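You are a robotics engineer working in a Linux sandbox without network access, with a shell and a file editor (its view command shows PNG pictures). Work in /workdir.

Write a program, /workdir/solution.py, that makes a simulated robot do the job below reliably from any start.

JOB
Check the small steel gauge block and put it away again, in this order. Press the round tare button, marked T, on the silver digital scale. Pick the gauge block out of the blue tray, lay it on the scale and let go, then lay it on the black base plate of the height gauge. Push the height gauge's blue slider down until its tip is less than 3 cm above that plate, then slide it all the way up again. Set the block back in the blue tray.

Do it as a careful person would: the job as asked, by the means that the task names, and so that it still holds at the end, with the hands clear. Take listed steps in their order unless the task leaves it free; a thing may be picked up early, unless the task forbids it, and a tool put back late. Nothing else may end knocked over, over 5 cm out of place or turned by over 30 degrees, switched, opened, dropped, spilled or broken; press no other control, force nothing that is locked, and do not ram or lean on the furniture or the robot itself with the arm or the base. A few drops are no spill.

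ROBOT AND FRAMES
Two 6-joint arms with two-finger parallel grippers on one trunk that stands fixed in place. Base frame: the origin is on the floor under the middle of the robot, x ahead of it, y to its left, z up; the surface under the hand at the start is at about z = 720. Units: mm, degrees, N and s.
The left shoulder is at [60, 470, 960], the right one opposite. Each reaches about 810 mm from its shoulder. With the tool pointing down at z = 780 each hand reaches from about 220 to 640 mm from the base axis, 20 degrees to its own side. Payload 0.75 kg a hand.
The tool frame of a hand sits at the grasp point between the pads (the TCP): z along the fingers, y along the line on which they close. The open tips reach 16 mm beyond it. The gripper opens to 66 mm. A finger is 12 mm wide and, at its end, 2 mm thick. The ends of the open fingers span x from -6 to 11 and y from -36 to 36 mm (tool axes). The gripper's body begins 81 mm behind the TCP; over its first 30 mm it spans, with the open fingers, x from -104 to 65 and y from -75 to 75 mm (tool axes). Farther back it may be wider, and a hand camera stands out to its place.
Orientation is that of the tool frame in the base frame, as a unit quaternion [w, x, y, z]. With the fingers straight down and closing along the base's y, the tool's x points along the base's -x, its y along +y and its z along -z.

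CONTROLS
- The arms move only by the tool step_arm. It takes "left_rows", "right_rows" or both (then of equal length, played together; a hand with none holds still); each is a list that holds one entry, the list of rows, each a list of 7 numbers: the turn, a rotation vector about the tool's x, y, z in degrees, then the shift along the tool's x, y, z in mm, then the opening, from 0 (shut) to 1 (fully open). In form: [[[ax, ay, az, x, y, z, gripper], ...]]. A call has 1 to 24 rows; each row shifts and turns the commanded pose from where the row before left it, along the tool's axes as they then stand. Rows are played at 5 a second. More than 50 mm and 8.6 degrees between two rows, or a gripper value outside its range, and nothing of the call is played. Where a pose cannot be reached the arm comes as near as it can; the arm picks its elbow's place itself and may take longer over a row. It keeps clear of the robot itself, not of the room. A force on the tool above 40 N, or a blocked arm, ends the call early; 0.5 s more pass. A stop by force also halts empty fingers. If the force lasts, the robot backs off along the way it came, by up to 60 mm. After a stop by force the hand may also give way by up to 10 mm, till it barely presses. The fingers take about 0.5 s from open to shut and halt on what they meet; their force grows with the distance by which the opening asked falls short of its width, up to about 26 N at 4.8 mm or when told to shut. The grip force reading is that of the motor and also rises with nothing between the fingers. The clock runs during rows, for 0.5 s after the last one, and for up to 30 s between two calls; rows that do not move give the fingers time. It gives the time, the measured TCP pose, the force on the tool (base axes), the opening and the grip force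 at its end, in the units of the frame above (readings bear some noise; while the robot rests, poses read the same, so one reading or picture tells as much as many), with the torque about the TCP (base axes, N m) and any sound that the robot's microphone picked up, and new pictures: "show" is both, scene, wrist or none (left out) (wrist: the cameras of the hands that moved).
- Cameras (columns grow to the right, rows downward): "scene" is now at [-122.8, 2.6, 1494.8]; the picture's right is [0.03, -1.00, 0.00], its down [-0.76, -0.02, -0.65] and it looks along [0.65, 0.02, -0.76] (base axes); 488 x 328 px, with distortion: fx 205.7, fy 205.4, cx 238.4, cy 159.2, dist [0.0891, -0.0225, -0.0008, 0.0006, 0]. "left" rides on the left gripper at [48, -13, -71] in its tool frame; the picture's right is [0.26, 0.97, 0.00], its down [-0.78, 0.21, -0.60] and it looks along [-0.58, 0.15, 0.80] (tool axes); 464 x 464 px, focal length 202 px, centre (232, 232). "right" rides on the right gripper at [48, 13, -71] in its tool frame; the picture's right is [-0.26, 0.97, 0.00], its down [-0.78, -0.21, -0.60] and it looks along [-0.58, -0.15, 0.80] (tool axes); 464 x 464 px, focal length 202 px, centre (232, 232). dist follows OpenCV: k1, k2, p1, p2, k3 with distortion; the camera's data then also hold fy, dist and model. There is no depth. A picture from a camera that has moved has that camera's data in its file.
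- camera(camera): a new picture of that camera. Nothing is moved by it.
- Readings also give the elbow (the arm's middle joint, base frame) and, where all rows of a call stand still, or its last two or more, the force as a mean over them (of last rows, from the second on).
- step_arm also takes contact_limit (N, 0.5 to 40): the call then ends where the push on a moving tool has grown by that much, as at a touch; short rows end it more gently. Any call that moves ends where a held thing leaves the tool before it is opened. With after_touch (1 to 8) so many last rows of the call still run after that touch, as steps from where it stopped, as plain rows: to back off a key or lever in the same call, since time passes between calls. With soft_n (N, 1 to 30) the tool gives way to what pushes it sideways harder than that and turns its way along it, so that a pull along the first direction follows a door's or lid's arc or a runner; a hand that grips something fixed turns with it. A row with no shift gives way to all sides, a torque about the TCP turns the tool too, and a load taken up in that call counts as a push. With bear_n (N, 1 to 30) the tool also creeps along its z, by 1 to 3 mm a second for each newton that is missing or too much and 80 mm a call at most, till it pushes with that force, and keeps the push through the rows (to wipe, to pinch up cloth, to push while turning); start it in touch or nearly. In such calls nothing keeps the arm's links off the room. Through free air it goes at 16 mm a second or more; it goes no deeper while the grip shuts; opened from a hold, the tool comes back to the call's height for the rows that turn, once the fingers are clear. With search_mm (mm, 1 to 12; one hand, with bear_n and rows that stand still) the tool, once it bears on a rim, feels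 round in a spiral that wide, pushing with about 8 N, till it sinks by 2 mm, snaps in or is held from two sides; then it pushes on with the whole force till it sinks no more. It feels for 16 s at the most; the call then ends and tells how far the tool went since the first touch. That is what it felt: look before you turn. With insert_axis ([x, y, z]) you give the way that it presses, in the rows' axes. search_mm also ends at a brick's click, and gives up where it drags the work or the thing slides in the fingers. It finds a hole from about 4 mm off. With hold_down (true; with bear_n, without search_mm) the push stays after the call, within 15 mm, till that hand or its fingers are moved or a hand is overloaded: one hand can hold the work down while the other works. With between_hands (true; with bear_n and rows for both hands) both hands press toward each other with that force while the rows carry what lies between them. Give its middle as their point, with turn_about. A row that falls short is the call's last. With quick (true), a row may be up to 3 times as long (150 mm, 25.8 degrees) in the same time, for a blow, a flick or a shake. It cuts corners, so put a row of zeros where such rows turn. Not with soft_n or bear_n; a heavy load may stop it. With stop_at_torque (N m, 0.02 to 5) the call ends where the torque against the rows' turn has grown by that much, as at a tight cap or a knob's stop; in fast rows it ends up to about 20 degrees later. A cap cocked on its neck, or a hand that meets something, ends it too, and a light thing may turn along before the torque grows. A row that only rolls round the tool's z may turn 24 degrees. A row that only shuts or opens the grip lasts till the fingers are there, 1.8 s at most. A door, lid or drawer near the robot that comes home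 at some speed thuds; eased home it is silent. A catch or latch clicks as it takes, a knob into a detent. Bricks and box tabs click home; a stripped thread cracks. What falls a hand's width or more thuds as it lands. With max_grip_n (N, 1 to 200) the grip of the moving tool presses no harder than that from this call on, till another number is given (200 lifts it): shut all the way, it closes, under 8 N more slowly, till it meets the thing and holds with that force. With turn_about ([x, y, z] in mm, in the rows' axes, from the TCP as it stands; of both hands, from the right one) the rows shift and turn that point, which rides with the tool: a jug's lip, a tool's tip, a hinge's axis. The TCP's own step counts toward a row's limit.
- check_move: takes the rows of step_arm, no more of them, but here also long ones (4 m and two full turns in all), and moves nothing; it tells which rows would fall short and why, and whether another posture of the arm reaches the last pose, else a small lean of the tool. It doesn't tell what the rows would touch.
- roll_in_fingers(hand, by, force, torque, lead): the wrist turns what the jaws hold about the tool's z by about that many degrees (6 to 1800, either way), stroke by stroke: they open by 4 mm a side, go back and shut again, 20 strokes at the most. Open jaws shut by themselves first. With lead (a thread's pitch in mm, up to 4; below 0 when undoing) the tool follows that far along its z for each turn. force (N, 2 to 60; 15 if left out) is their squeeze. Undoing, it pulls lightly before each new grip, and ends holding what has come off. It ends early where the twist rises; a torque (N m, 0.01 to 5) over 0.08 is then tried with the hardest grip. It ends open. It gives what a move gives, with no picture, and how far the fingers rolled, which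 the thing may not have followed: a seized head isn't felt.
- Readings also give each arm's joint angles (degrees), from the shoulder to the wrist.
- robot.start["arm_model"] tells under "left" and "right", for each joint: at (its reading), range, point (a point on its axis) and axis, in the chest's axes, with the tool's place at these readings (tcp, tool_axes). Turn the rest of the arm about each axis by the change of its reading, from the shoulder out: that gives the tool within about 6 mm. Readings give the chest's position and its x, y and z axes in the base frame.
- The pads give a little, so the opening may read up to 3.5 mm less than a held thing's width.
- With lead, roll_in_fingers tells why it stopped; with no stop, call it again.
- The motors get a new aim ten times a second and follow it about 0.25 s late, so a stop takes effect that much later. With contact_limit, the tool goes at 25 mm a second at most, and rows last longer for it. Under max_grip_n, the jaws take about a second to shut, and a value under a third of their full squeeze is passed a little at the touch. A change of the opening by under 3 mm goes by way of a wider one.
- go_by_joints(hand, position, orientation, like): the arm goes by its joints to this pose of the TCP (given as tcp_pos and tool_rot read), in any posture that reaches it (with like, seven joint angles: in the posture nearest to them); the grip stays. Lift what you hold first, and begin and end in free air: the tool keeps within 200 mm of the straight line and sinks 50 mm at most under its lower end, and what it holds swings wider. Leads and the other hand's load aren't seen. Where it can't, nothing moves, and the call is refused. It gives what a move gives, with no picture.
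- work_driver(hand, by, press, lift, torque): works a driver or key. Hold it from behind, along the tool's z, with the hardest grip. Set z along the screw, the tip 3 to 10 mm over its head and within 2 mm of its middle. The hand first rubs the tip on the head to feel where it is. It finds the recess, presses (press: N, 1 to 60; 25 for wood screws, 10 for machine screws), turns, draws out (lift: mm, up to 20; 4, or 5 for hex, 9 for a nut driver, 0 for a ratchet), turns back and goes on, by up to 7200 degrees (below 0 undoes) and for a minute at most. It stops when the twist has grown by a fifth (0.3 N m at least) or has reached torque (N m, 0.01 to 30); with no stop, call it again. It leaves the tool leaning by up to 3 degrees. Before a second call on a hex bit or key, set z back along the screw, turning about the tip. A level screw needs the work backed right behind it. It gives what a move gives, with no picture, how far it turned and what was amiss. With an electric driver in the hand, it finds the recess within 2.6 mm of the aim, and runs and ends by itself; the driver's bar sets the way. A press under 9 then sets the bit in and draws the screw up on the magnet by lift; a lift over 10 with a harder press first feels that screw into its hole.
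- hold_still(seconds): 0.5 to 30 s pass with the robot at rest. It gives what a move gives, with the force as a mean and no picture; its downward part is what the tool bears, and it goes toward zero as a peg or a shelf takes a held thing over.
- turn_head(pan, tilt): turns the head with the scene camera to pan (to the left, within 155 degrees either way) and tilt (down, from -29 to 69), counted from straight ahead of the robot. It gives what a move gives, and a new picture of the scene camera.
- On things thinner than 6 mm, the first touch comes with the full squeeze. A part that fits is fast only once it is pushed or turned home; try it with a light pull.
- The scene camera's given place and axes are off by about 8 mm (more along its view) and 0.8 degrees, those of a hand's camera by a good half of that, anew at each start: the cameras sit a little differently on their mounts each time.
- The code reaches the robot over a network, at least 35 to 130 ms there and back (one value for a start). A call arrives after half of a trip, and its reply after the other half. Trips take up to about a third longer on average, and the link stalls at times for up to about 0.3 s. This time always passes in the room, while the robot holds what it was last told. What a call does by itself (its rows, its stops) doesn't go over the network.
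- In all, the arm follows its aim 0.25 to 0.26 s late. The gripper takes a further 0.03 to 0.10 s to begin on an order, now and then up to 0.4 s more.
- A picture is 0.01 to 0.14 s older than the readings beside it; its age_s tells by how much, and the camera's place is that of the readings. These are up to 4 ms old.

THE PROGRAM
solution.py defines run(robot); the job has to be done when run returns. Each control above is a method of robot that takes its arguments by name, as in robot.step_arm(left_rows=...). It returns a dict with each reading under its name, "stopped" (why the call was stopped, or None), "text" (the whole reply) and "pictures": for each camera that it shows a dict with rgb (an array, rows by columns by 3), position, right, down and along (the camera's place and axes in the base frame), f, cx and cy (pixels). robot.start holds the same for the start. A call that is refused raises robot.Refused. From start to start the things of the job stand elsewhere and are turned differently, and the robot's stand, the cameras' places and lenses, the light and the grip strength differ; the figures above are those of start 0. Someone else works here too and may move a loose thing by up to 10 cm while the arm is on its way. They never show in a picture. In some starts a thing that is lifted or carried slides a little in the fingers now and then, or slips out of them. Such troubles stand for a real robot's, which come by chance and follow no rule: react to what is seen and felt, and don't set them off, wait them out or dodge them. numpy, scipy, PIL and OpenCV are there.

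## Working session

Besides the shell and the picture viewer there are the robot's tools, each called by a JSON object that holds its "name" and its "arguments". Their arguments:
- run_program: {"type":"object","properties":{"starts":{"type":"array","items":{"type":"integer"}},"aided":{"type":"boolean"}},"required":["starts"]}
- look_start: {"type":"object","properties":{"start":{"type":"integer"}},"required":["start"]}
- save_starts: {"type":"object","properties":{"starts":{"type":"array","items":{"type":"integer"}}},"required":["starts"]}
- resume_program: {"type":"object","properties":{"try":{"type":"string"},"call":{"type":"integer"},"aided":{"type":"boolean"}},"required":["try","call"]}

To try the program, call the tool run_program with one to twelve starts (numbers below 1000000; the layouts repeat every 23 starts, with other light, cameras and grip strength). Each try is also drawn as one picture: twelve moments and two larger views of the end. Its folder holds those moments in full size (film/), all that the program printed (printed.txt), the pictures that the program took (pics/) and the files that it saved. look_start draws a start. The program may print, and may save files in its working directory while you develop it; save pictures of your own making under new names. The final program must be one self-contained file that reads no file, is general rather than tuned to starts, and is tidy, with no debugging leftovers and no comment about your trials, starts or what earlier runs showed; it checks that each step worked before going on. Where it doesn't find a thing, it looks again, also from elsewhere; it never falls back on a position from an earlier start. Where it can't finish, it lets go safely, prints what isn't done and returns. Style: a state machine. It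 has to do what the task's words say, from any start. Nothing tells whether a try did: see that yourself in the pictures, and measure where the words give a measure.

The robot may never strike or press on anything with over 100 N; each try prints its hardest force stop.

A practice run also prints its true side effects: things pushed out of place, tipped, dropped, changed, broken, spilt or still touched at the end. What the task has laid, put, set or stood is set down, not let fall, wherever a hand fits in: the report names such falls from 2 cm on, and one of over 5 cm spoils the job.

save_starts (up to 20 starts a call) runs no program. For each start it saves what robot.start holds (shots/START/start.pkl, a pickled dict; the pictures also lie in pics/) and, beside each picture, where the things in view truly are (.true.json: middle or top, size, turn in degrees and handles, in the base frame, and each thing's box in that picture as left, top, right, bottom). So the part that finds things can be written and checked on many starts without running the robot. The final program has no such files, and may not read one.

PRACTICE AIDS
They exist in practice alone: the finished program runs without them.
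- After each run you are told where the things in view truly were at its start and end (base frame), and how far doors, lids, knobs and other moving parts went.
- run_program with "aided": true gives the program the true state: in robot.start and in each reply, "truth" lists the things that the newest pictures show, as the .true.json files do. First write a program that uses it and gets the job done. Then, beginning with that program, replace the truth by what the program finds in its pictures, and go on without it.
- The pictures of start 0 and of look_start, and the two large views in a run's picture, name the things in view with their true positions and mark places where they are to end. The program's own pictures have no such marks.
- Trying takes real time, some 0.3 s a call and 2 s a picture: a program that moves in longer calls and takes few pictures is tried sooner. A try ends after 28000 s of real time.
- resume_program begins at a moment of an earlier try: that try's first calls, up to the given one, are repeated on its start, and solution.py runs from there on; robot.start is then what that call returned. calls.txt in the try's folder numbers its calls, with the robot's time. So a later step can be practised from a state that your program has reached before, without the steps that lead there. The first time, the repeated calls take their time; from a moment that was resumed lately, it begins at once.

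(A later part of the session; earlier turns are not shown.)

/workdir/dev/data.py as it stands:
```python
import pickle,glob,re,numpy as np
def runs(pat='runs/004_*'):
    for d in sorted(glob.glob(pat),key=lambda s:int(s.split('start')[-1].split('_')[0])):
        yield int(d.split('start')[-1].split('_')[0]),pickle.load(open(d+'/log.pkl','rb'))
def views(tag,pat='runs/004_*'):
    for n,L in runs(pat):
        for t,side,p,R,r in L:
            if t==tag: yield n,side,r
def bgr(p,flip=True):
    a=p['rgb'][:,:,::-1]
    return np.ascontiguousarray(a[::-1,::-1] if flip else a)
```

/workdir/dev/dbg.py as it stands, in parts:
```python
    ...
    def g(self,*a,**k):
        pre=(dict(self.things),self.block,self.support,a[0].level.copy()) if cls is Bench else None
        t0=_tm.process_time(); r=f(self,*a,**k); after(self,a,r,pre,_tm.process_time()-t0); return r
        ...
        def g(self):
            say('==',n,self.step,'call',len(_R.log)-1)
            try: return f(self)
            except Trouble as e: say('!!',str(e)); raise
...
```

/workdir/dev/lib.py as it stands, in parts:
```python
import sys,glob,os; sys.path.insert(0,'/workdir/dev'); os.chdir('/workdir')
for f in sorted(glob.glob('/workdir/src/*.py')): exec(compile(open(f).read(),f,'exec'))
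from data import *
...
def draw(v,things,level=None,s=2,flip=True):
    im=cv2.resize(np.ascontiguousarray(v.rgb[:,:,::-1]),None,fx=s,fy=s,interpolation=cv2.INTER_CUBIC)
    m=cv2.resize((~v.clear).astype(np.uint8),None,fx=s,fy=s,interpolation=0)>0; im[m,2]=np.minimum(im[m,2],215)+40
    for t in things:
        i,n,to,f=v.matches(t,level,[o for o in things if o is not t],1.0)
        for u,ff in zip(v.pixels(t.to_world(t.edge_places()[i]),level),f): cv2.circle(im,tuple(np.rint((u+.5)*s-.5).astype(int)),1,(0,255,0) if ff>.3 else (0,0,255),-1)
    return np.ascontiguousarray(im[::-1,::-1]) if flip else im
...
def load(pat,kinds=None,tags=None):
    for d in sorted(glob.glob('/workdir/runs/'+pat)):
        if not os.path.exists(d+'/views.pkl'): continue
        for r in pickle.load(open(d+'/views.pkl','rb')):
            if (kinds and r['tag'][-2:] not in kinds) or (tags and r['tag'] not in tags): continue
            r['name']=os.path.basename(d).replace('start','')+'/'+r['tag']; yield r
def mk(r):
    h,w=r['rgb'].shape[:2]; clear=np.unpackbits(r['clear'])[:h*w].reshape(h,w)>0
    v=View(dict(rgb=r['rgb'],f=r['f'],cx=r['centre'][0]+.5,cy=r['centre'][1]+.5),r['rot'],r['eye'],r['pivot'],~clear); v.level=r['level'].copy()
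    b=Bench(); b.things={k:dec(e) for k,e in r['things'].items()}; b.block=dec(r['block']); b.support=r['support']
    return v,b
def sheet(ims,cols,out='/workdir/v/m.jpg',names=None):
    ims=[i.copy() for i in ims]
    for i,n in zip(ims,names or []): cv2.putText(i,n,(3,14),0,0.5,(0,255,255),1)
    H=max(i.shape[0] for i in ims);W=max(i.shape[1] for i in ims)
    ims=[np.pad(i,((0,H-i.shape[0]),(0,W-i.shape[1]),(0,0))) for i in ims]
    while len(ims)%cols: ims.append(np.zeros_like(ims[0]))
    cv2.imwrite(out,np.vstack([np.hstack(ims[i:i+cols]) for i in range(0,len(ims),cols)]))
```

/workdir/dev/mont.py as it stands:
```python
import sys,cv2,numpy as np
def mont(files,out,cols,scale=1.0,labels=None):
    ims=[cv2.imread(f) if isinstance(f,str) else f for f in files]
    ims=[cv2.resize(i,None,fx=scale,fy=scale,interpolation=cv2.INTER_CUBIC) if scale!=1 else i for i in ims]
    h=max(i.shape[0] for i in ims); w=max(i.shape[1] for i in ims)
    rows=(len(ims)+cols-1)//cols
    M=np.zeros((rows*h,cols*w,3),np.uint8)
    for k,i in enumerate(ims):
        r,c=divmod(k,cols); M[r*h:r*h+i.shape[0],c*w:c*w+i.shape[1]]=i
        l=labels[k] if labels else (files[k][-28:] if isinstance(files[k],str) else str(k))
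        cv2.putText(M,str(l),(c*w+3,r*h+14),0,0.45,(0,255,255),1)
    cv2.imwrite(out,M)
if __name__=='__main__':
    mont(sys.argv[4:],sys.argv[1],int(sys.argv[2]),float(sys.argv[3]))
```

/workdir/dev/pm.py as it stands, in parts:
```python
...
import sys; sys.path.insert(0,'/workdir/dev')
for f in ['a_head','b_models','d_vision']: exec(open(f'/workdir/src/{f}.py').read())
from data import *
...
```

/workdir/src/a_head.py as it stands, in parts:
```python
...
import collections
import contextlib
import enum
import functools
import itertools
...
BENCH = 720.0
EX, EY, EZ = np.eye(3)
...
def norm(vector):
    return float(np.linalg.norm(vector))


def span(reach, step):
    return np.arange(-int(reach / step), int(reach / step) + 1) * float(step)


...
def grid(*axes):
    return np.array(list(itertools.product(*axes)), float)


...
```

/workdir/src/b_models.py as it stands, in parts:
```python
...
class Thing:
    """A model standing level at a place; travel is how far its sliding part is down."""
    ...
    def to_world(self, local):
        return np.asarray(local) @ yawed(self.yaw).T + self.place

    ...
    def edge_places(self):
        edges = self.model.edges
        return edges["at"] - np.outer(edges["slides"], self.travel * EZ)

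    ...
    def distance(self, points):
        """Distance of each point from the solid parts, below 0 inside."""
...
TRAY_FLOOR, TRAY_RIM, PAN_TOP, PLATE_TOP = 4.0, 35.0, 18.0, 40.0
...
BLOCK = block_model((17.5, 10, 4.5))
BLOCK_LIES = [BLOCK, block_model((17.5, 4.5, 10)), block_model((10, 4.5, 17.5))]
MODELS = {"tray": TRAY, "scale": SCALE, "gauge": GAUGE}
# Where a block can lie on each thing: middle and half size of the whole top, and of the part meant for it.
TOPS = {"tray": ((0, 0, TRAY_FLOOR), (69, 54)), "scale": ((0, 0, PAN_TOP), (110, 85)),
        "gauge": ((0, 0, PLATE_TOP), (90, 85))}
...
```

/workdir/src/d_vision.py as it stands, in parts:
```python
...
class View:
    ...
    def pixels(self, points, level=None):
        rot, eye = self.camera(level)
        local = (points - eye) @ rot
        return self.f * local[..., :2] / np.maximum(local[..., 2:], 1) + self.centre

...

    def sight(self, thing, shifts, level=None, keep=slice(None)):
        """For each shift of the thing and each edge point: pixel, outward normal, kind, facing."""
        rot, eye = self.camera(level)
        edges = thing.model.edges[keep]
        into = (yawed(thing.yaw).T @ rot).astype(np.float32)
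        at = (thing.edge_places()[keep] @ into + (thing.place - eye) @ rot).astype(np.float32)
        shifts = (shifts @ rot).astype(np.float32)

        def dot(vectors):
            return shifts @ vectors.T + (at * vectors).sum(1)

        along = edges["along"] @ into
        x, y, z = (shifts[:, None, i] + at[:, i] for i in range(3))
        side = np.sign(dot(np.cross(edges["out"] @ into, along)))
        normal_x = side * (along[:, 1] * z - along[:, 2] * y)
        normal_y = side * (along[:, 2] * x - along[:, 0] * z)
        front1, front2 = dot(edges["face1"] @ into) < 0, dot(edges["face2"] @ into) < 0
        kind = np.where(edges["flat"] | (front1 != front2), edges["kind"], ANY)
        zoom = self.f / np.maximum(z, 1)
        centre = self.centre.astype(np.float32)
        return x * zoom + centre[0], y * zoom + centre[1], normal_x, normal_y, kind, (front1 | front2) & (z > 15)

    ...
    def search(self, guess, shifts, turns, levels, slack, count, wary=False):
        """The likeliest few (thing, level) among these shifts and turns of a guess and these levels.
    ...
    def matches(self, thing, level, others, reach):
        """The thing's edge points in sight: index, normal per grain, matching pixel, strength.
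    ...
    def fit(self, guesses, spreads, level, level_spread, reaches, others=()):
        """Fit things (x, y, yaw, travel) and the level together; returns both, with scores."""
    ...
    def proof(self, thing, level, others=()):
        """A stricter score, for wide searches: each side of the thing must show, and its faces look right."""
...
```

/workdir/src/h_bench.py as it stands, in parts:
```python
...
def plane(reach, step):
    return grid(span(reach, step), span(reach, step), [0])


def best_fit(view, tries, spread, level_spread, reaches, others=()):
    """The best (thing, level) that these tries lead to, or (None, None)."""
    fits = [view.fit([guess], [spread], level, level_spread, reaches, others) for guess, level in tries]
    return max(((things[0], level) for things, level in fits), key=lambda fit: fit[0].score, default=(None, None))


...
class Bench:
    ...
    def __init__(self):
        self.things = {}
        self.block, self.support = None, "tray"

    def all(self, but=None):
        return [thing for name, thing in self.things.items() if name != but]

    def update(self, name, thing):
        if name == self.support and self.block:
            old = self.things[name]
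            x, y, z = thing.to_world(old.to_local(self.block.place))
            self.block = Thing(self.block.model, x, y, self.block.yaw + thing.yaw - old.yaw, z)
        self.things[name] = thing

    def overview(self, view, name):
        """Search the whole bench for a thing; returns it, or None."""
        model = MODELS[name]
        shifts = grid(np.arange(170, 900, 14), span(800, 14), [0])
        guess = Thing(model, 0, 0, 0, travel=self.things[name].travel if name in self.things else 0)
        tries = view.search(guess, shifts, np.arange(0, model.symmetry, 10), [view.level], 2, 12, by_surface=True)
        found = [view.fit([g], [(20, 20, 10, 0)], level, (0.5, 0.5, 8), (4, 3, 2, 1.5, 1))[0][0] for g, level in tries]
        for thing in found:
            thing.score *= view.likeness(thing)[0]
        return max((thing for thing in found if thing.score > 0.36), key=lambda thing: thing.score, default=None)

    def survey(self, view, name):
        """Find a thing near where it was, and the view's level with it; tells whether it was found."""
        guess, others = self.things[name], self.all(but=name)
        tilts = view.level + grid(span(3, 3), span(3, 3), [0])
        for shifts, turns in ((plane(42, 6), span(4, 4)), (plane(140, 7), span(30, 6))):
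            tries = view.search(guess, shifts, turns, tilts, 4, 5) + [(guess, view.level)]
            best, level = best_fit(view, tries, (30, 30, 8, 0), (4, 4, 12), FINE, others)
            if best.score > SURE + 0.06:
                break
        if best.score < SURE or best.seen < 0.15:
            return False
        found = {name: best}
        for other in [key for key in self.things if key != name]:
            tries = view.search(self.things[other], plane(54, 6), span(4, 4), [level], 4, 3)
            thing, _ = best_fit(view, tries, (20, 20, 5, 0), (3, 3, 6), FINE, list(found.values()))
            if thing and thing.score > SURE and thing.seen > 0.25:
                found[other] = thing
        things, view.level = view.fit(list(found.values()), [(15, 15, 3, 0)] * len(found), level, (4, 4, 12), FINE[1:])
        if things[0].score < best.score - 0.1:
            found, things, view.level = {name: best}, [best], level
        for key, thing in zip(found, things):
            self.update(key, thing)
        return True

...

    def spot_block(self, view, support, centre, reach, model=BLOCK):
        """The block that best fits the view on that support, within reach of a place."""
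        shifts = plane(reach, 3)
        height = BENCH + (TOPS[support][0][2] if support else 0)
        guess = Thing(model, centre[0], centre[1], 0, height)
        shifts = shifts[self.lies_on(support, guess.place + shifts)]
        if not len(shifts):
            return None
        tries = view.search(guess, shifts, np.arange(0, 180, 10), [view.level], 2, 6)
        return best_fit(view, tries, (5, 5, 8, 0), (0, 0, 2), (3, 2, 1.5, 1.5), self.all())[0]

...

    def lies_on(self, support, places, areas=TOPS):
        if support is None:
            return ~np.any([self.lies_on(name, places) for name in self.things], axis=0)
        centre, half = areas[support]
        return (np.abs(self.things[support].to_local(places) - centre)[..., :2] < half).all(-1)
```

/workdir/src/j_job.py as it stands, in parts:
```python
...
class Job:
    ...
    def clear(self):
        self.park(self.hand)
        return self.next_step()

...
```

View /workdir/v/m.jpg

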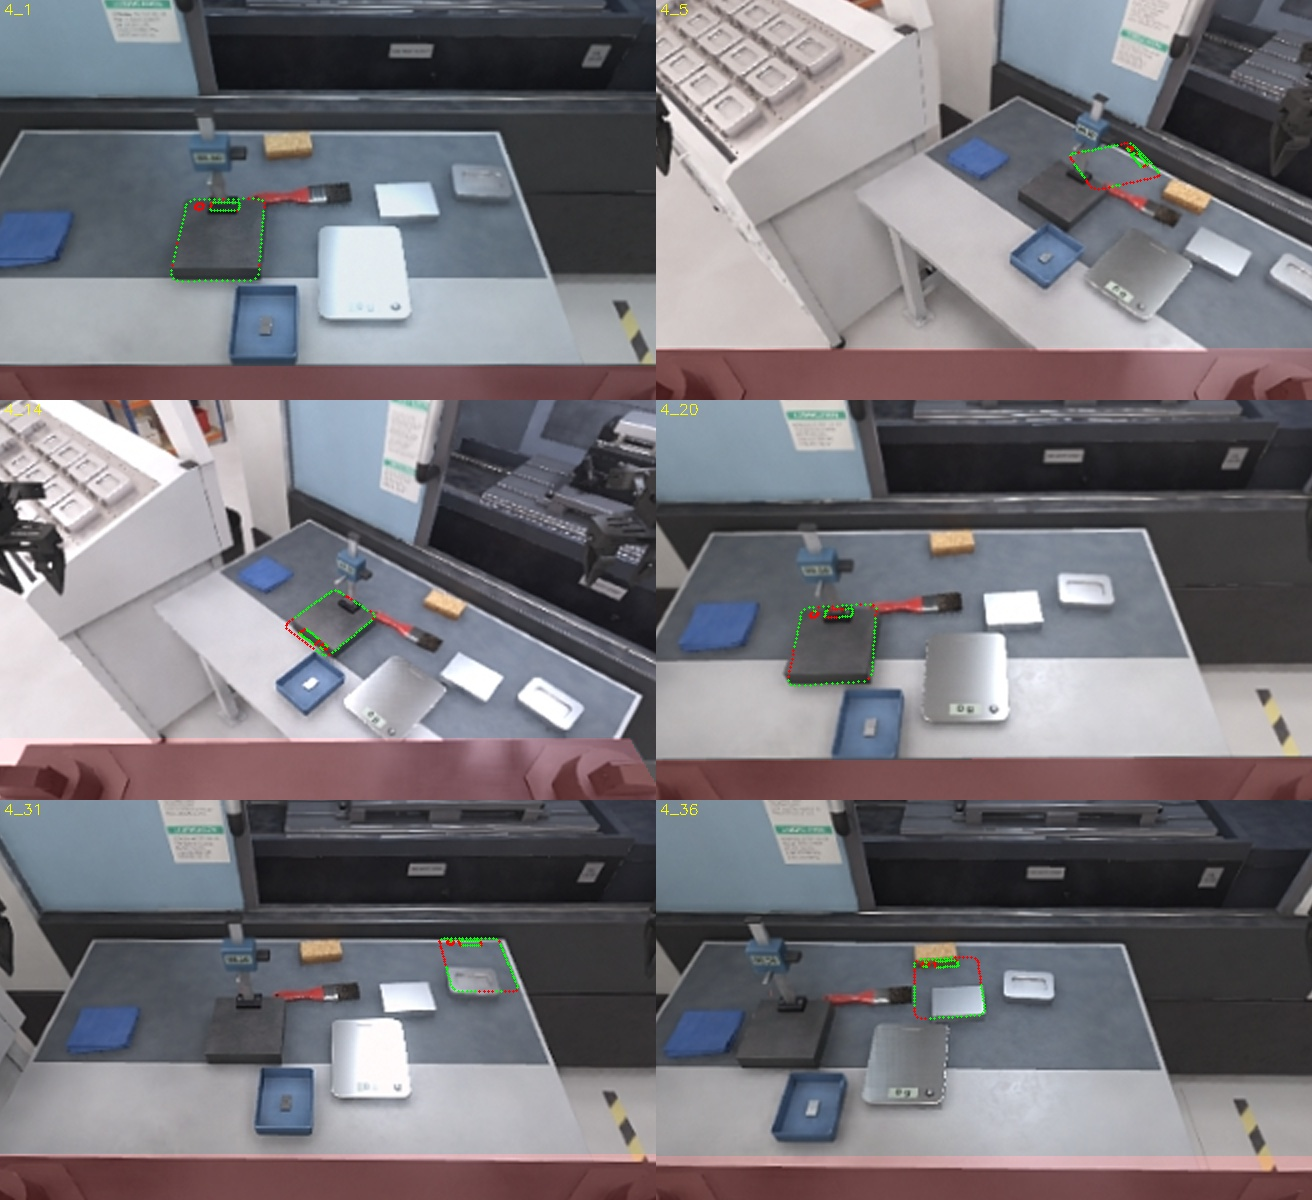

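```bash
cd /workdir; export OMP_NUM_THREADS=1; cat > dev/ed.py <<'E'
def sub(f,a,b):
    f='/workdir/src/'+f+'.py' if '/' not in f else f
    s=open(f).read(); assert s.count(a)==1,(f,a,s.count(a)); open(f,'w').write(s.replace(a,b))
def between(f,a,b,new):
    f='/workdir/src/'+f+'.py' if '/' not in f else f
    s=open(f).read(); assert s.count(a)==1,(f,a,s.count(a)); i=s.index(a); j=s.index(b,i+1) if b else len(s); open(f,'w').write(s[:i]+new+s[j:])
E
cat > dev/t8.py <<'E'
from lib import *
import collections
last=None
for r in load('0*',['fb']):
    key=(r['name'].split('/')[0],r['call'])
    if key==last: continue
    last=key
    if r['name'].startswith(('007','008','009','010','011')): continue
    v,b=mk(r)
    sup,centre,reach,models=r['args']
    if r['name'][:5] in('013_0','013_2') and int(r['tag'][:2])>22 and r['name'][5]=='/': continue
    out=[]
    for s in ['tray','scale','gauge',None]:
        for m in range(3):
            model=BLOCK_LIES[m]
            shifts=plane(150,3); h=BENCH+(TOPS[s][0][2] if s else 0); g=Thing(model,centre[0],centre[1],0,h)
            shifts=shifts[b.lies_on(s,g.place+shifts)]
            if not len(shifts): continue
            for g2,l in v.search(g,shifts,np.arange(0,180,10),[v.level],2,5,True):
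                (f,),lv=v.fit([g2],[(5,5,8,0)],l,(0,0,2),(3,2,1.5,1.5),b.all())
                out.append((round(float(v.proof(f,lv,b.all())),2),round(float(f.score),2),round(f.seen,2),s,m,f.place[:2].round().tolist(),round(f.yaw)))
    out.sort(key=lambda x:-x[0]); o=[]
    for x in out:
        if all(norm(np.subtract(x[5],y[5]))>25 or (x[4]!=y[4] and y is o[0] and len([z for z in o if norm(np.subtract(x[5],z[5]))<25])<2) for y in o): o.append(x)
    print(r['name'],r['support'],np.round(centre[:2]),*o[:4],flush=True)
E
python - <<'E'
import sys; sys.path.insert(0,'dev')
from ed import *
sub('b_models','''TOPS = {"tray": ((0, 0, TRAY_FLOOR), (69, 54)), "scale": ((0, 0, PAN_TOP), (110, 85)),''','''TOPS = {"tray": ((0, 0, TRAY_FLOOR), (66, 51)), "scale": ((22, 0, PAN_TOP), (84, 81)),''')
sub('h_bench','''            return ~np.any([self.lies_on(name, places) for name in self.things], axis=0)''','''            return np.all([thing.distance(places + 2 * EZ) > 4 for thing in self.all()], axis=0)''')
E
timeout 560 python dev/t8.py
```

```text
006_0/09fb tray [390. 158.] (0.75, 0.71, 0.75, 'tray', 0, [395.0, 150.0], 1) (0.42, 0.46, 0.68, 'tray', 1, [451.0, 203.0], 16) (0.37, 0.43, 0.69, 'tray', 1, [330.0, 120.0], 100) (0.35, 0.35, 0.75, 'gauge', 2, [501.0, 166.0], 4)
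006_0/11fb tray [398. 152.] (0.7, 0.67, 0.75, 'tray', 0, [396.0, 154.0], 2) (0.41, 0.44, 0.7, None, 0, [470.0, 80.0], 1) (0.37, 0.35, 0.75, 'tray', 2, [389.0, 154.0], 108) (0.34, 0.59, 0.24, 'scale', 1, [458.0, 55.0], 179)
006_0/16fb scale [515.  18.] (0.34, 0.38, 0.75, 'scale', 1, [589.0, 53.0], 178) (0.33, 0.54, 0.22, 'tray', 2, [461.0, 104.0], 90) (0.33, 0.44, 0.75, None, 1, [652.0, -92.0], 90) (0.32, 0.39, 0.49, 'scale', 0, [520.0, 47.0], 1)
006_0/19fb scale [515.  18.] (0.51, 0.49, 0.75, None, 1, [545.0, 59.0], 179) (0.49, 0.51, 0.75, 'scale', 2, [510.0, 53.0], -1) (0.35, 0.54, 0.73, None, 1, [653.0, -92.0], 79) (0.31, 0.48, 0.75, None, 2, [545.0, 60.0], 178)
006_0/21fb scale [516.  56.] (0.61, 0.62, 0.75, 'scale', 0, [518.0, 18.0], 133) (0.35, 0.37, 0.75, 'scale', 2, [493.0, 54.0], 15) (0.34, 0.48, 0.71, None, 1, [657.0, -90.0], 97) (0.32, 0.44, 0.75, 'scale', 1, [628.0, -78.0], 99)
006_0/24fb scale [516.  56.] (0.39, 0.48, 0.75, None, 1, [652.0, -91.0], 86) (0.37, 0.42, 0.75, 'tray', 2, [445.0, 104.0], 169) (0.37, 0.49, 0.46, 'scale', 0, [520.0, 48.0], 1) (0.37, 0.51, 0.65, None, 0, [655.0, -93.0], 64)
006_10/09fb tray [259. 316.] (0.78, 0.75, 0.75, 'tray', 0, [252.0, 310.0], 44) (0.43, 0.41, 0.7, None, 2, [243.0, 386.0], 29) (0.4, 0.49, 0.75, 'tray', 1, [253.0, 308.0], 45) (0.37, 0.54, 0.51, None, 1, [338.0, 327.0], 136)
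006_10/11fb tray [253. 310.] (0.79, 0.75, 0.75, 'tray', 0, [253.0, 309.0], 44) (0.53, 0.58, 0.75, None, 2, [176.0, 162.0], 60) (0.44, 0.44, 0.58, 'tray', 2, [258.0, 314.0], 148) (0.38, 0.39, 0.56, 'tray', 1, [242.0, 226.0], 67)
006_10/16fb scale [494. 263.] (0.7, 0.71, 0.75, 'scale', 0, [495.0, 261.0], 132) (0.37, 0.41, 0.69, 'scale', 0, [531.0, 335.0], 132) (0.34, 0.39, 0.75, None, 0, [607.0, 306.0], 136) (0.33, 0.55, 0.75, 'scale', 2, [486.0, 270.0], 42)
006_10/18fb scale [495. 261.] (0.5, 0.6, 0.75, 'scale', 0, [495.0, 261.0], 133) (0.37, 0.39, 0.75, None, 0, [599.0, 315.0], 136) (0.33, 0.4, 0.65, 'scale', 0, [531.0, 335.0], 135) (0.32, 0.46, 0.75, None, 2, [600.0, 108.0], 136)
006_10/25fb gauge [296. 459.] (0.8, 0.76, 0.75, 'gauge', 0, [297.0, 462.0], 70) (0.52, 0.63, 0.75, 'gauge', 2, [294.0, 454.0], 159) (0.44, 0.64, 0.2, None, 1, [366.0, 610.0], 158) (0.37, 0.69, 0.2, None, 0, [396.0, 587.0], 133)
006_10/33fb gauge [297. 461.] (0.83, 0.79, 0.75, 'gauge', 0, [297.0, 460.0], 71) (0.5, 0.62, 0.75, 'gauge', 2, [293.0, 448.0], 161) (0.41, 0.6, 0.21, None, 1, [366.0, 609.0], 159) (0.39, 0.46, 0.75, None, 2, [348.0, 420.0], 49)
006_10/38fb tray [260. 302.] (0.8, 0.73, 0.58, 'tray', 0, [261.0, 298.0], 46) (0.57, 0.6, 0.75, None, 2, [183.0, 157.0], 58) (0.54, 0.61, 0.75, 'tray', 2, [266.0, 304.0], 134) (0.45, 0.6, 0.45, None, 1, [252.0, 213.0], 44)
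013_0/08fb tray [387. 159.] (0.75, 0.71, 0.75, 'tray', 0, [395.0, 150.0], 1) (0.41, 0.44, 0.75, 'tray', 1, [415.0, 200.0], 9) (0.34, 0.42, 0.63, None, 2, [445.0, 213.0], 6) (0.33, 0.34, 0.75, 'gauge', 1, [518.0, 165.0], -1)
013_0/10fb tray [398. 152.] (0.71, 0.68, 0.75, 'tray', 0, [396.0, 154.0], 2) (0.42, 0.5, 0.65, None, 0, [478.0, 81.0], 0) (0.4, 0.53, 0.39, None, 1, [464.0, 217.0], 4) (0.38, 0.37, 0.75, None, 0, [436.0, 80.0], 1)
013_0/15fb scale [515.  18.] (0.35, 0.53, 0.24, 'tray', 2, [462.0, 107.0], 83) (0.34, 0.45, 0.52, 'scale', 0, [521.0, 48.0], 0) (0.33, 0.45, 0.75, None, 1, [653.0, -93.0], 90) (0.32, 0.36, 0.75, 'scale', 1, [586.0, 53.0], 0)
013_0/18fb scale [433. -26.] (0.47, 0.52, 0.75, None, 1, [407.0, 7.0], 91) (0.43, 0.52, 0.66, 'scale', 0, [515.0, 18.0], 132) (0.42, 0.43, 0.6, None, 2, [407.0, 17.0], 91) (0.28, 0.56, 0.4, 'scale', 0, [557.0, 49.0], 1)
013_0/22fb scale [437. -37.] (0.55, 0.53, 0.75, None, 2, [411.0, 14.0], 92) (0.53, 0.57, 0.73, 'scale', 0, [519.0, 18.0], 133) (0.49, 0.53, 0.75, None, 1, [412.0, 5.0], 92) (0.21, 0.4, 0.75, None, 0, [475.0, -156.0], 91)
013_2/08fb tray [430. 212.] (0.75, 0.72, 0.75, 'tray', 0, [414.0, 203.0], -3) (0.45, 0.46, 0.75, 'tray', 1, [348.0, 189.0], 88) (0.39, 0.41, 0.71, 'tray', 1, [458.0, 252.0], 10) (0.37, 0.5, 0.42, None, 1, [492.0, 238.0], 99)
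013_2/10fb tray [418. 199.] (0.75, 0.7, 0.58, 'tray', 0, [416.0, 200.0], -3) (0.49, 0.55, 0.75, 'tray', 2, [410.0, 200.0], 84) (0.42, 0.56, 0.58, None, 0, [537.0, 199.0], 4) (0.37, 0.51, 0.45, None, 1, [486.0, 254.0], 0)
013_2/15fb scale [529.  43.] (0.46, 0.52, 0.75, 'scale', 2, [572.0, 98.0], -3) (0.39, 0.51, 0.75, 'scale', 1, [583.0, 97.0], -3) (0.3, 0.52, 0.64, None, 0, [662.0, -54.0], 58) (0.25, 0.46, 0.12, 'tray', 2, [478.0, 148.0], 20)
013_2/18fb scale [446.  34.] (0.59, 0.66, 0.75, 'scale', 0, [530.0, 38.0], 137) (0.46, 0.51, 0.75, None, 1, [419.0, 27.0], 87) (0.36, 0.52, 0.75, None, 2, [299.0, 77.0], 26) (0.35, 0.5, 0.75, 'scale', 2, [521.0, 47.0], 48)
013_2/22fb scale [448.  23.] (0.53, 0.58, 0.75, 'scale', 0, [530.0, 38.0], 136) (0.45, 0.49, 0.75, None, 1, [418.0, 23.0], 88) (0.38, 0.37, 0.75, None, 2, [420.0, 58.0], 88) (0.35, 0.51, 0.75, None, 2, [301.0, 68.0], 24)
013_20/08fb tray [299. 192.] (0.75, 0.72, 0.75, 'tray', 0, [289.0, 199.0], -2) (0.45, 0.5, 0.73, None, 1, [425.0, 200.0], 174) (0.34, 0.45, 0.75, 'tray', 2, [349.0, 245.0], 8) (0.33, 0.4, 0.73, 'tray', 1, [321.0, 249.0], 9)
013_20/10fb tray [291. 196.] (0.75, 0.69, 0.58, 'tray', 0, [291.0, 198.0], -2) (0.55, 0.53, 0.75, None, 2, [411.0, 204.0], 6) (0.51, 0.58, 0.63, 'tray', 1, [225.0, 184.0], 87) (0.35, 0.41, 0.62, None, 1, [344.0, 254.0], 4)
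013_20/15fb scale [423.  17.] (0.75, 0.71, 0.58, 'scale', 0, [420.0, 14.0], 127) (0.46, 0.48, 0.58, 'scale', 2, [414.0, 23.0], 35) (0.36, 0.46, 0.75, None, 1, [534.0, -50.0], 73) (0.32, 0.41, 0.55, 'scale', 1, [497.0, 19.0], 88)
013_20/17fb scale [422.  16.] (0.51, 0.61, 0.42, 'scale', 0, [422.0, 16.0], 131) (0.42, 0.55, 0.75, None, 1, [535.0, -48.0], 75) (0.41, 0.51, 0.68, 'scale', 2, [411.0, 28.0], 38) (0.24, 0.38, 0.75, 'scale', 1, [511.0, -36.0], 61)
013_20/22fb gauge [424. 274.] (0.78, 0.73, 0.75, 'gauge', 0, [421.0, 276.0], 138) (0.53, 0.58, 0.48, None, 0, [339.0, 134.0], -1) (0.46, 0.43, 0.75, 'gauge', 2, [541.0, 271.0], 64) (0.35, 0.36, 0.69, 'tray', 2, [349.0, 164.0], 105)
013_5/10fb tray [ 476. -181.] (0.72, 0.69, 0.75, 'tray', 0, [470.0, -167.0], 137) (0.6, 0.59, 0.75, None, 1, [488.0, -311.0], 138) (0.38, 0.5, 0.75, 'tray', 1, [467.0, -169.0], 138) (0.36, 0.35, 0.65, 'tray', 2, [437.0, -105.0], 36)
013_5/12fb tray [ 470. -179.] (0.77, 0.73, 0.75, 'tray', 0, [470.0, -179.0], 136) (0.32, 0.37, 0.75, 'tray', 2, [463.0, -168.0], 62) (0.32, 0.42, 0.57, None, 0, [466.0, -283.0], 136) (0.31, 0.39, 0.75, 'gauge', 1, [563.0, -251.0], 136)
013_5/17fb scale [ 434. -403.] (0.55, 0.59, 0.66, None, 2, [513.0, -531.0], 138) (0.51, 0.53, 0.75, 'scale', 0, [430.0, -404.0], 13) (0.48, 0.49, 0.75, None, 1, [502.0, -524.0], 142) (0.34, 0.39, 0.58, 'tray', 1, [461.0, -253.0], 125)
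013_5/19fb scale [ 430. -404.] (0.54, 0.54, 0.75, None, 2, [500.0, -520.0], 138) (0.5, 0.53, 0.75, 'scale', 0, [430.0, -404.0], 13) (0.37, 0.44, 0.49, None, 1, [523.0, -540.0], 140) (0.35, 0.34, 0.63, 'scale', 0, [434.0, -503.0], 140)
013_5/24fb gauge [ 597. -234.] (0.78, 0.73, 0.75, 'gauge', 0, [602.0, -229.0], 42) (0.55, 0.61, 0.65, 'gauge', 0, [715.0, -304.0], 135) (0.44, 0.55, 0.75, 'gauge', 2, [593.0, -235.0], 133) (0.4, 0.41, 0.7, None, 0, [715.0, -383.0], 10)
```

```bash
cd /workdir; export OMP_NUM_THREADS=1; python - <<'E'
import sys; sys.path.insert(0,'dev')
from ed import *
sub('a_head','import contextlib\n','import contextlib\nimport copy\n')
sub('d_vision','''    def sight(self, thing, shifts''','''    def apart_from(self, things):
        """The same view, in which the edges of these things tell of nothing else."""
        taken = np.zeros(self.clear.shape, np.uint8)
        for thing in things:
            index = self.matches(thing, None, [other for other in things if other is not thing], 1.0)[0]
            ends = [thing.to_world(thing.edge_places() + reach * thing.model.edges["along"])[index] for reach in (-5, 5)]
            cv2.polylines(taken, list(np.rint(self.pixels(np.stack(ends, 1))).astype(np.int32)), False, 1, 5)
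        other = copy.copy(self)
        other.telling, other.maps = self.telling & (taken == 0), {}
        return other

    def sight(self, thing, shifts''')
between('h_bench','    def overview(self','    def survey(self','''    def overview(self, view, name):
        """The best match for a thing on the whole bench, facing the robot and clear of the others; or None."""
        shifts = grid(np.arange(170, 850, 14), span(750, 14), [0])
        guess = Thing(MODELS[name], 0, 0, 0, travel=self.things[name].travel if name in self.things else 0)
        for other in self.all(but=name):
            shifts = shifts[other.distance(guess.place + shifts) > 40]
        found = []
        for guess, level in view.search(guess, shifts, span(90, 7.5), [view.level], 2, 20, wary=True):
            (thing,), level = view.fit([guess], [(20, 20, 10, 5)], level, (0.5, 0.5, 8), (4, 3, 2, 1.5, 1))
            thing.score = view.proof(thing, level) * self.trust(thing)
            found.append(thing)
        return max(found, key=lambda thing: thing.score, default=None)

''')
sub('h_bench','''        self.block, self.support = None, "tray"
''','''        self.block, self.support = None, "tray"
        self.mistakes = []
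''')
sub('h_bench','''    def update(self, name''','''    def trust(self, thing):
        """Lowered for each time that such a thing was taken to be there, and was not."""
        return 0.85 ** sum(old.model.symmetry == thing.model.symmetry and norm(old.place - thing.place) < 25
                           for old in self.mistakes)

    def update(self, name''')
between('h_bench','    def spot_block(self','    def lies_on(self','''    def confirm_block(self, view):
        """Find the block about where it should be, even in glare; tells whether it is there."""
        tries = view.search(self.block, plane(16, 2), span(16, 4), [view.level], 2, 4)
        block, _ = best_fit(view, tries, (5, 5, 6, 0), (0, 0, 2), (3, 2, 1.5, 1.5), self.all())
        if block is None or block.score < SURE or block.score * block.seen < 0.12:
            return False
        self.block = block
        return True

    def find_block(self, view, centre, reach):
        """Look for the block within reach of a place, lying on anything in any way; tells whether it was found."""
        view, found = view.apart_from(self.all()), []
        for support, model in itertools.product([*self.things, None], BLOCK_LIES):
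            guess = Thing(model, centre[0], centre[1], 0, BENCH + (TOPS[support][0][2] if support else 0))
            shifts = plane(reach, 3)
            shifts = shifts[self.lies_on(support, guess.place + shifts)]
            likelihood = (1 if model is BLOCK else 0.85) * (1 if support else 0.9)
            tries = view.search(guess, shifts, np.arange(0, 180, 10), [view.level], 2, 5, True) if len(shifts) else []
            for guess, level in tries:
                (block,), level = view.fit([guess], [(5, 5, 8, 0)], level, (0, 0, 2), (3, 2, 1.5, 1.5), self.all())
                block.score = view.proof(block, level, self.all()) * likelihood * self.trust(block)
                found.append((block, support))
        block, support = max(found, key=lambda pair: pair[0].score, default=(None, None))
        if block is None or block.score < SURE:
            return False
        self.block, self.support = block, support
        return True

''')
E
cat > dev/t8.py <<'E'
from lib import *
last=None
part=int(sys.argv[1]); i=0
for r in load('0*',['fb']):
    key=(r['name'].split('/')[0],r['call'])
    if key==last: continue
    last=key
    if r['name'].startswith(('007','008','009','010','011')): continue
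    if r['name'][:6] in('013_0/','013_2/') and int(r['tag'][:2])>22: continue
    i+=1
    if i%2!=part: continue
    v,b=mk(r)
    sup,centre,reach,models=r['args']
    d=lambda k:(round(float(k.score),2),round(k.seen,2),BLOCK_LIES.index(k.model),k.place[:2].round().tolist(),round(k.yaw))
    SURE=0.42; s=''
    if b.block:
        s=f'was {d(b.block)[3:]}'
        SURE=0; ok=b.confirm_block(v); s+=f' near {ok} {d(b.block)}'
    t0=time.time(); SURE=0; b.find_block(v,centre,150); s+=f' wide {b.support} {d(b.block)} {time.time()-t0:.1f}s'
    b.mistakes=[b.block]*10; b.find_block(v,centre,150); s+=f' next {b.support} {d(b.block)}'
    print(r['name'],r['support'],s,flush=True)
E
(python dev/t8.py 0 > /tmp/o0 &  python dev/t8.py 1 > /tmp/o1; wait); sort /tmp/o0 /tmp/o1
```

```text
006_0/09fb tray  wide tray (0.75, 0.75, 0, [395.0, 150.0], 1) 6.3s next tray (0.75, 0.75, 0, [395.0, 150.0], 1)
006_0/11fb tray was ([398.0, 152.0], 1) near True (0.67, 0.75, 0, [396.0, 154.0], 3) wide tray (0.7, 0.75, 0, [396.0, 154.0], 2) 5.9s next tray (0.7, 0.75, 0, [396.0, 154.0], 2)
006_0/16fb scale was ([515.0, 18.0], -47) near True (0.55, 0.39, 0, [519.0, 16.0], -44) wide scale (0.55, 0.39, 0, [519.0, 16.0], -44) 3.8s next scale (0.55, 0.39, 0, [519.0, 16.0], -44)
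006_0/21fb scale was ([516.0, 56.0], 1) near True (0.43, 0.75, 1, [500.0, 61.0], 1) wide scale (0.61, 0.75, 0, [517.0, 18.0], 134) 3.9s next scale (0.61, 0.75, 0, [517.0, 18.0], 134)
006_10/09fb tray  wide tray (0.78, 0.75, 0, [252.0, 310.0], 44) 5.2s next tray (0.78, 0.75, 0, [252.0, 310.0], 44)
006_10/16fb scale was ([494.0, 263.0], -227) near True (0.71, 0.75, 0, [495.0, 261.0], -228) wide scale (0.7, 0.75, 0, [495.0, 261.0], 133) 4.2s next scale (0.7, 0.75, 0, [495.0, 261.0], 133)
006_10/25fb gauge was ([296.0, 459.0], -109) near True (0.76, 0.75, 0, [297.0, 462.0], -110) wide gauge (0.8, 0.75, 0, [297.0, 462.0], 70) 4.7s next gauge (0.8, 0.75, 0, [297.0, 462.0], 70)
006_10/38fb tray was ([260.0, 302.0], 224) near True (0.73, 0.58, 0, [261.0, 298.0], 226) wide tray (0.8, 0.58, 0, [261.0, 298.0], 46) 5.4s next None (0.44, 0.75, 2, [183.0, 157.0], 58)
013_0/10fb tray was ([398.0, 152.0], 1) near True (0.68, 0.75, 0, [396.0, 154.0], 2) wide tray (0.71, 0.75, 0, [396.0, 154.0], 2) 4.7s next tray (0.71, 0.75, 0, [396.0, 154.0], 2)
013_0/18fb scale was ([433.0, -26.0], 90) near True (0.56, 0.58, 0, [435.0, -35.0], 96) wide scale (0.43, 0.66, 0, [515.0, 18.0], 132) 4.3s next scale (0.43, 0.66, 0, [515.0, 18.0], 132)
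013_2/08fb tray  wide tray (0.75, 0.75, 0, [414.0, 203.0], -3) 5.2s next tray (0.75, 0.75, 0, [414.0, 203.0], -3)
013_2/15fb scale was ([529.0, 43.0], -44) near True (0.45, 0.41, 0, [524.0, 38.0], -60) wide scale (0.45, 0.41, 0, [524.0, 38.0], -60) 4.7s next scale (0.45, 0.41, 0, [524.0, 38.0], -60)
013_2/22fb scale was ([448.0, 23.0], 86) near True (0.51, 0.58, 0, [446.0, 35.0], 86) wide scale (0.53, 0.75, 0, [530.0, 38.0], 136) 3.9s next scale (0.53, 0.75, 0, [530.0, 38.0], 136)
013_20/10fb tray was ([291.0, 196.0], -3) near True (0.7, 0.75, 0, [291.0, 198.0], -3) wide tray (0.75, 0.58, 0, [291.0, 198.0], -2) 4.8s next tray (0.75, 0.58, 0, [291.0, 198.0], -2)
013_20/17fb scale was ([422.0, 16.0], 127) near True (0.58, 0.62, 0, [421.0, 15.0], 125) wide scale (0.51, 0.42, 0, [422.0, 16.0], 131) 4.2s next scale (0.51, 0.42, 0, [422.0, 16.0], 131)
013_5/10fb tray  wide tray (0.72, 0.75, 0, [470.0, -167.0], 137) 5.3s next None (0.46, 0.75, 1, [488.0, -311.0], 138)
013_5/17fb scale was ([434.0, -403.0], -167) near True (0.54, 0.75, 0, [430.0, -405.0], -170) wide scale (0.51, 0.75, 0, [430.0, -404.0], 13) 4.8s next None (0.42, 0.66, 2, [513.0, -531.0], 138)
013_5/24fb gauge was ([597.0, -234.0], 41) near True (0.75, 0.75, 0, [603.0, -228.0], 42) wide gauge (0.78, 0.75, 0, [602.0, -229.0], 42) 4.4s next gauge (0.78, 0.75, 0, [602.0, -229.0], 42)Traceback (most recent call last):
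  File "/workdir/dev/t8.py", line 19, in <module>
    t0=time.time(); SURE=0; b.find_block(v,centre,150); s+=f' wide {b.support} {d(b.block)} {time.time()-t0:.1f}s'
                                                                                ~^^^^^^^^^
  File "/workdir/dev/t8.py", line 14, in <lambda>
    d=lambda k:(round(float(k.score),2),round(k.seen,2),BLOCK_LIES.index(k.model),k.place[:2].round().tolist(),round(k.yaw))
                            ^^^^^^^
AttributeError: 'NoneType' object has no attribute 'score'
```

```bash
cd /workdir; export OMP_NUM_THREADS=1; cat > dev/t9.py <<'E'
from lib import *
ims=[];N=[]
for pat,tag in (('013_start2','15fb'),('013_start0','15fb'),('006_start0','16fb')):
  for r in load(pat,tags=[tag]):
    v,b=mk(r); g=b.block
    c=np.rint(v.pixels(g.place)).astype(int)
    tries=v.search(g,plane(16,2),span(16,4),[v.level],2,4)+[(g,v.level)]
    for t,l in tries:
        (f,),lv=v.fit([t],[(5,5,6,0)],l,(0,0,2),(3,2,1.5,1.5),b.all())
        im=draw(v,[f],lv,s=5,flip=False)
        m=cv2.resize((~v.telling).astype(np.uint8),None,fx=5,fy=5,interpolation=0)>0; im[m,0]//=2
        ims.append(im[(c[1]-30)*5:(c[1]+30)*5,(c[0]-30)*5:(c[0]+30)*5][::-1,::-1]); N.append(f'{f.score:.2f} {f.seen:.2f} {f.place[:2].round()} {f.yaw:.0f} {t.yaw:.0f}')
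sheet(ims,5,names=N)
E
python dev/t9.py
```

```text
(no output)
```

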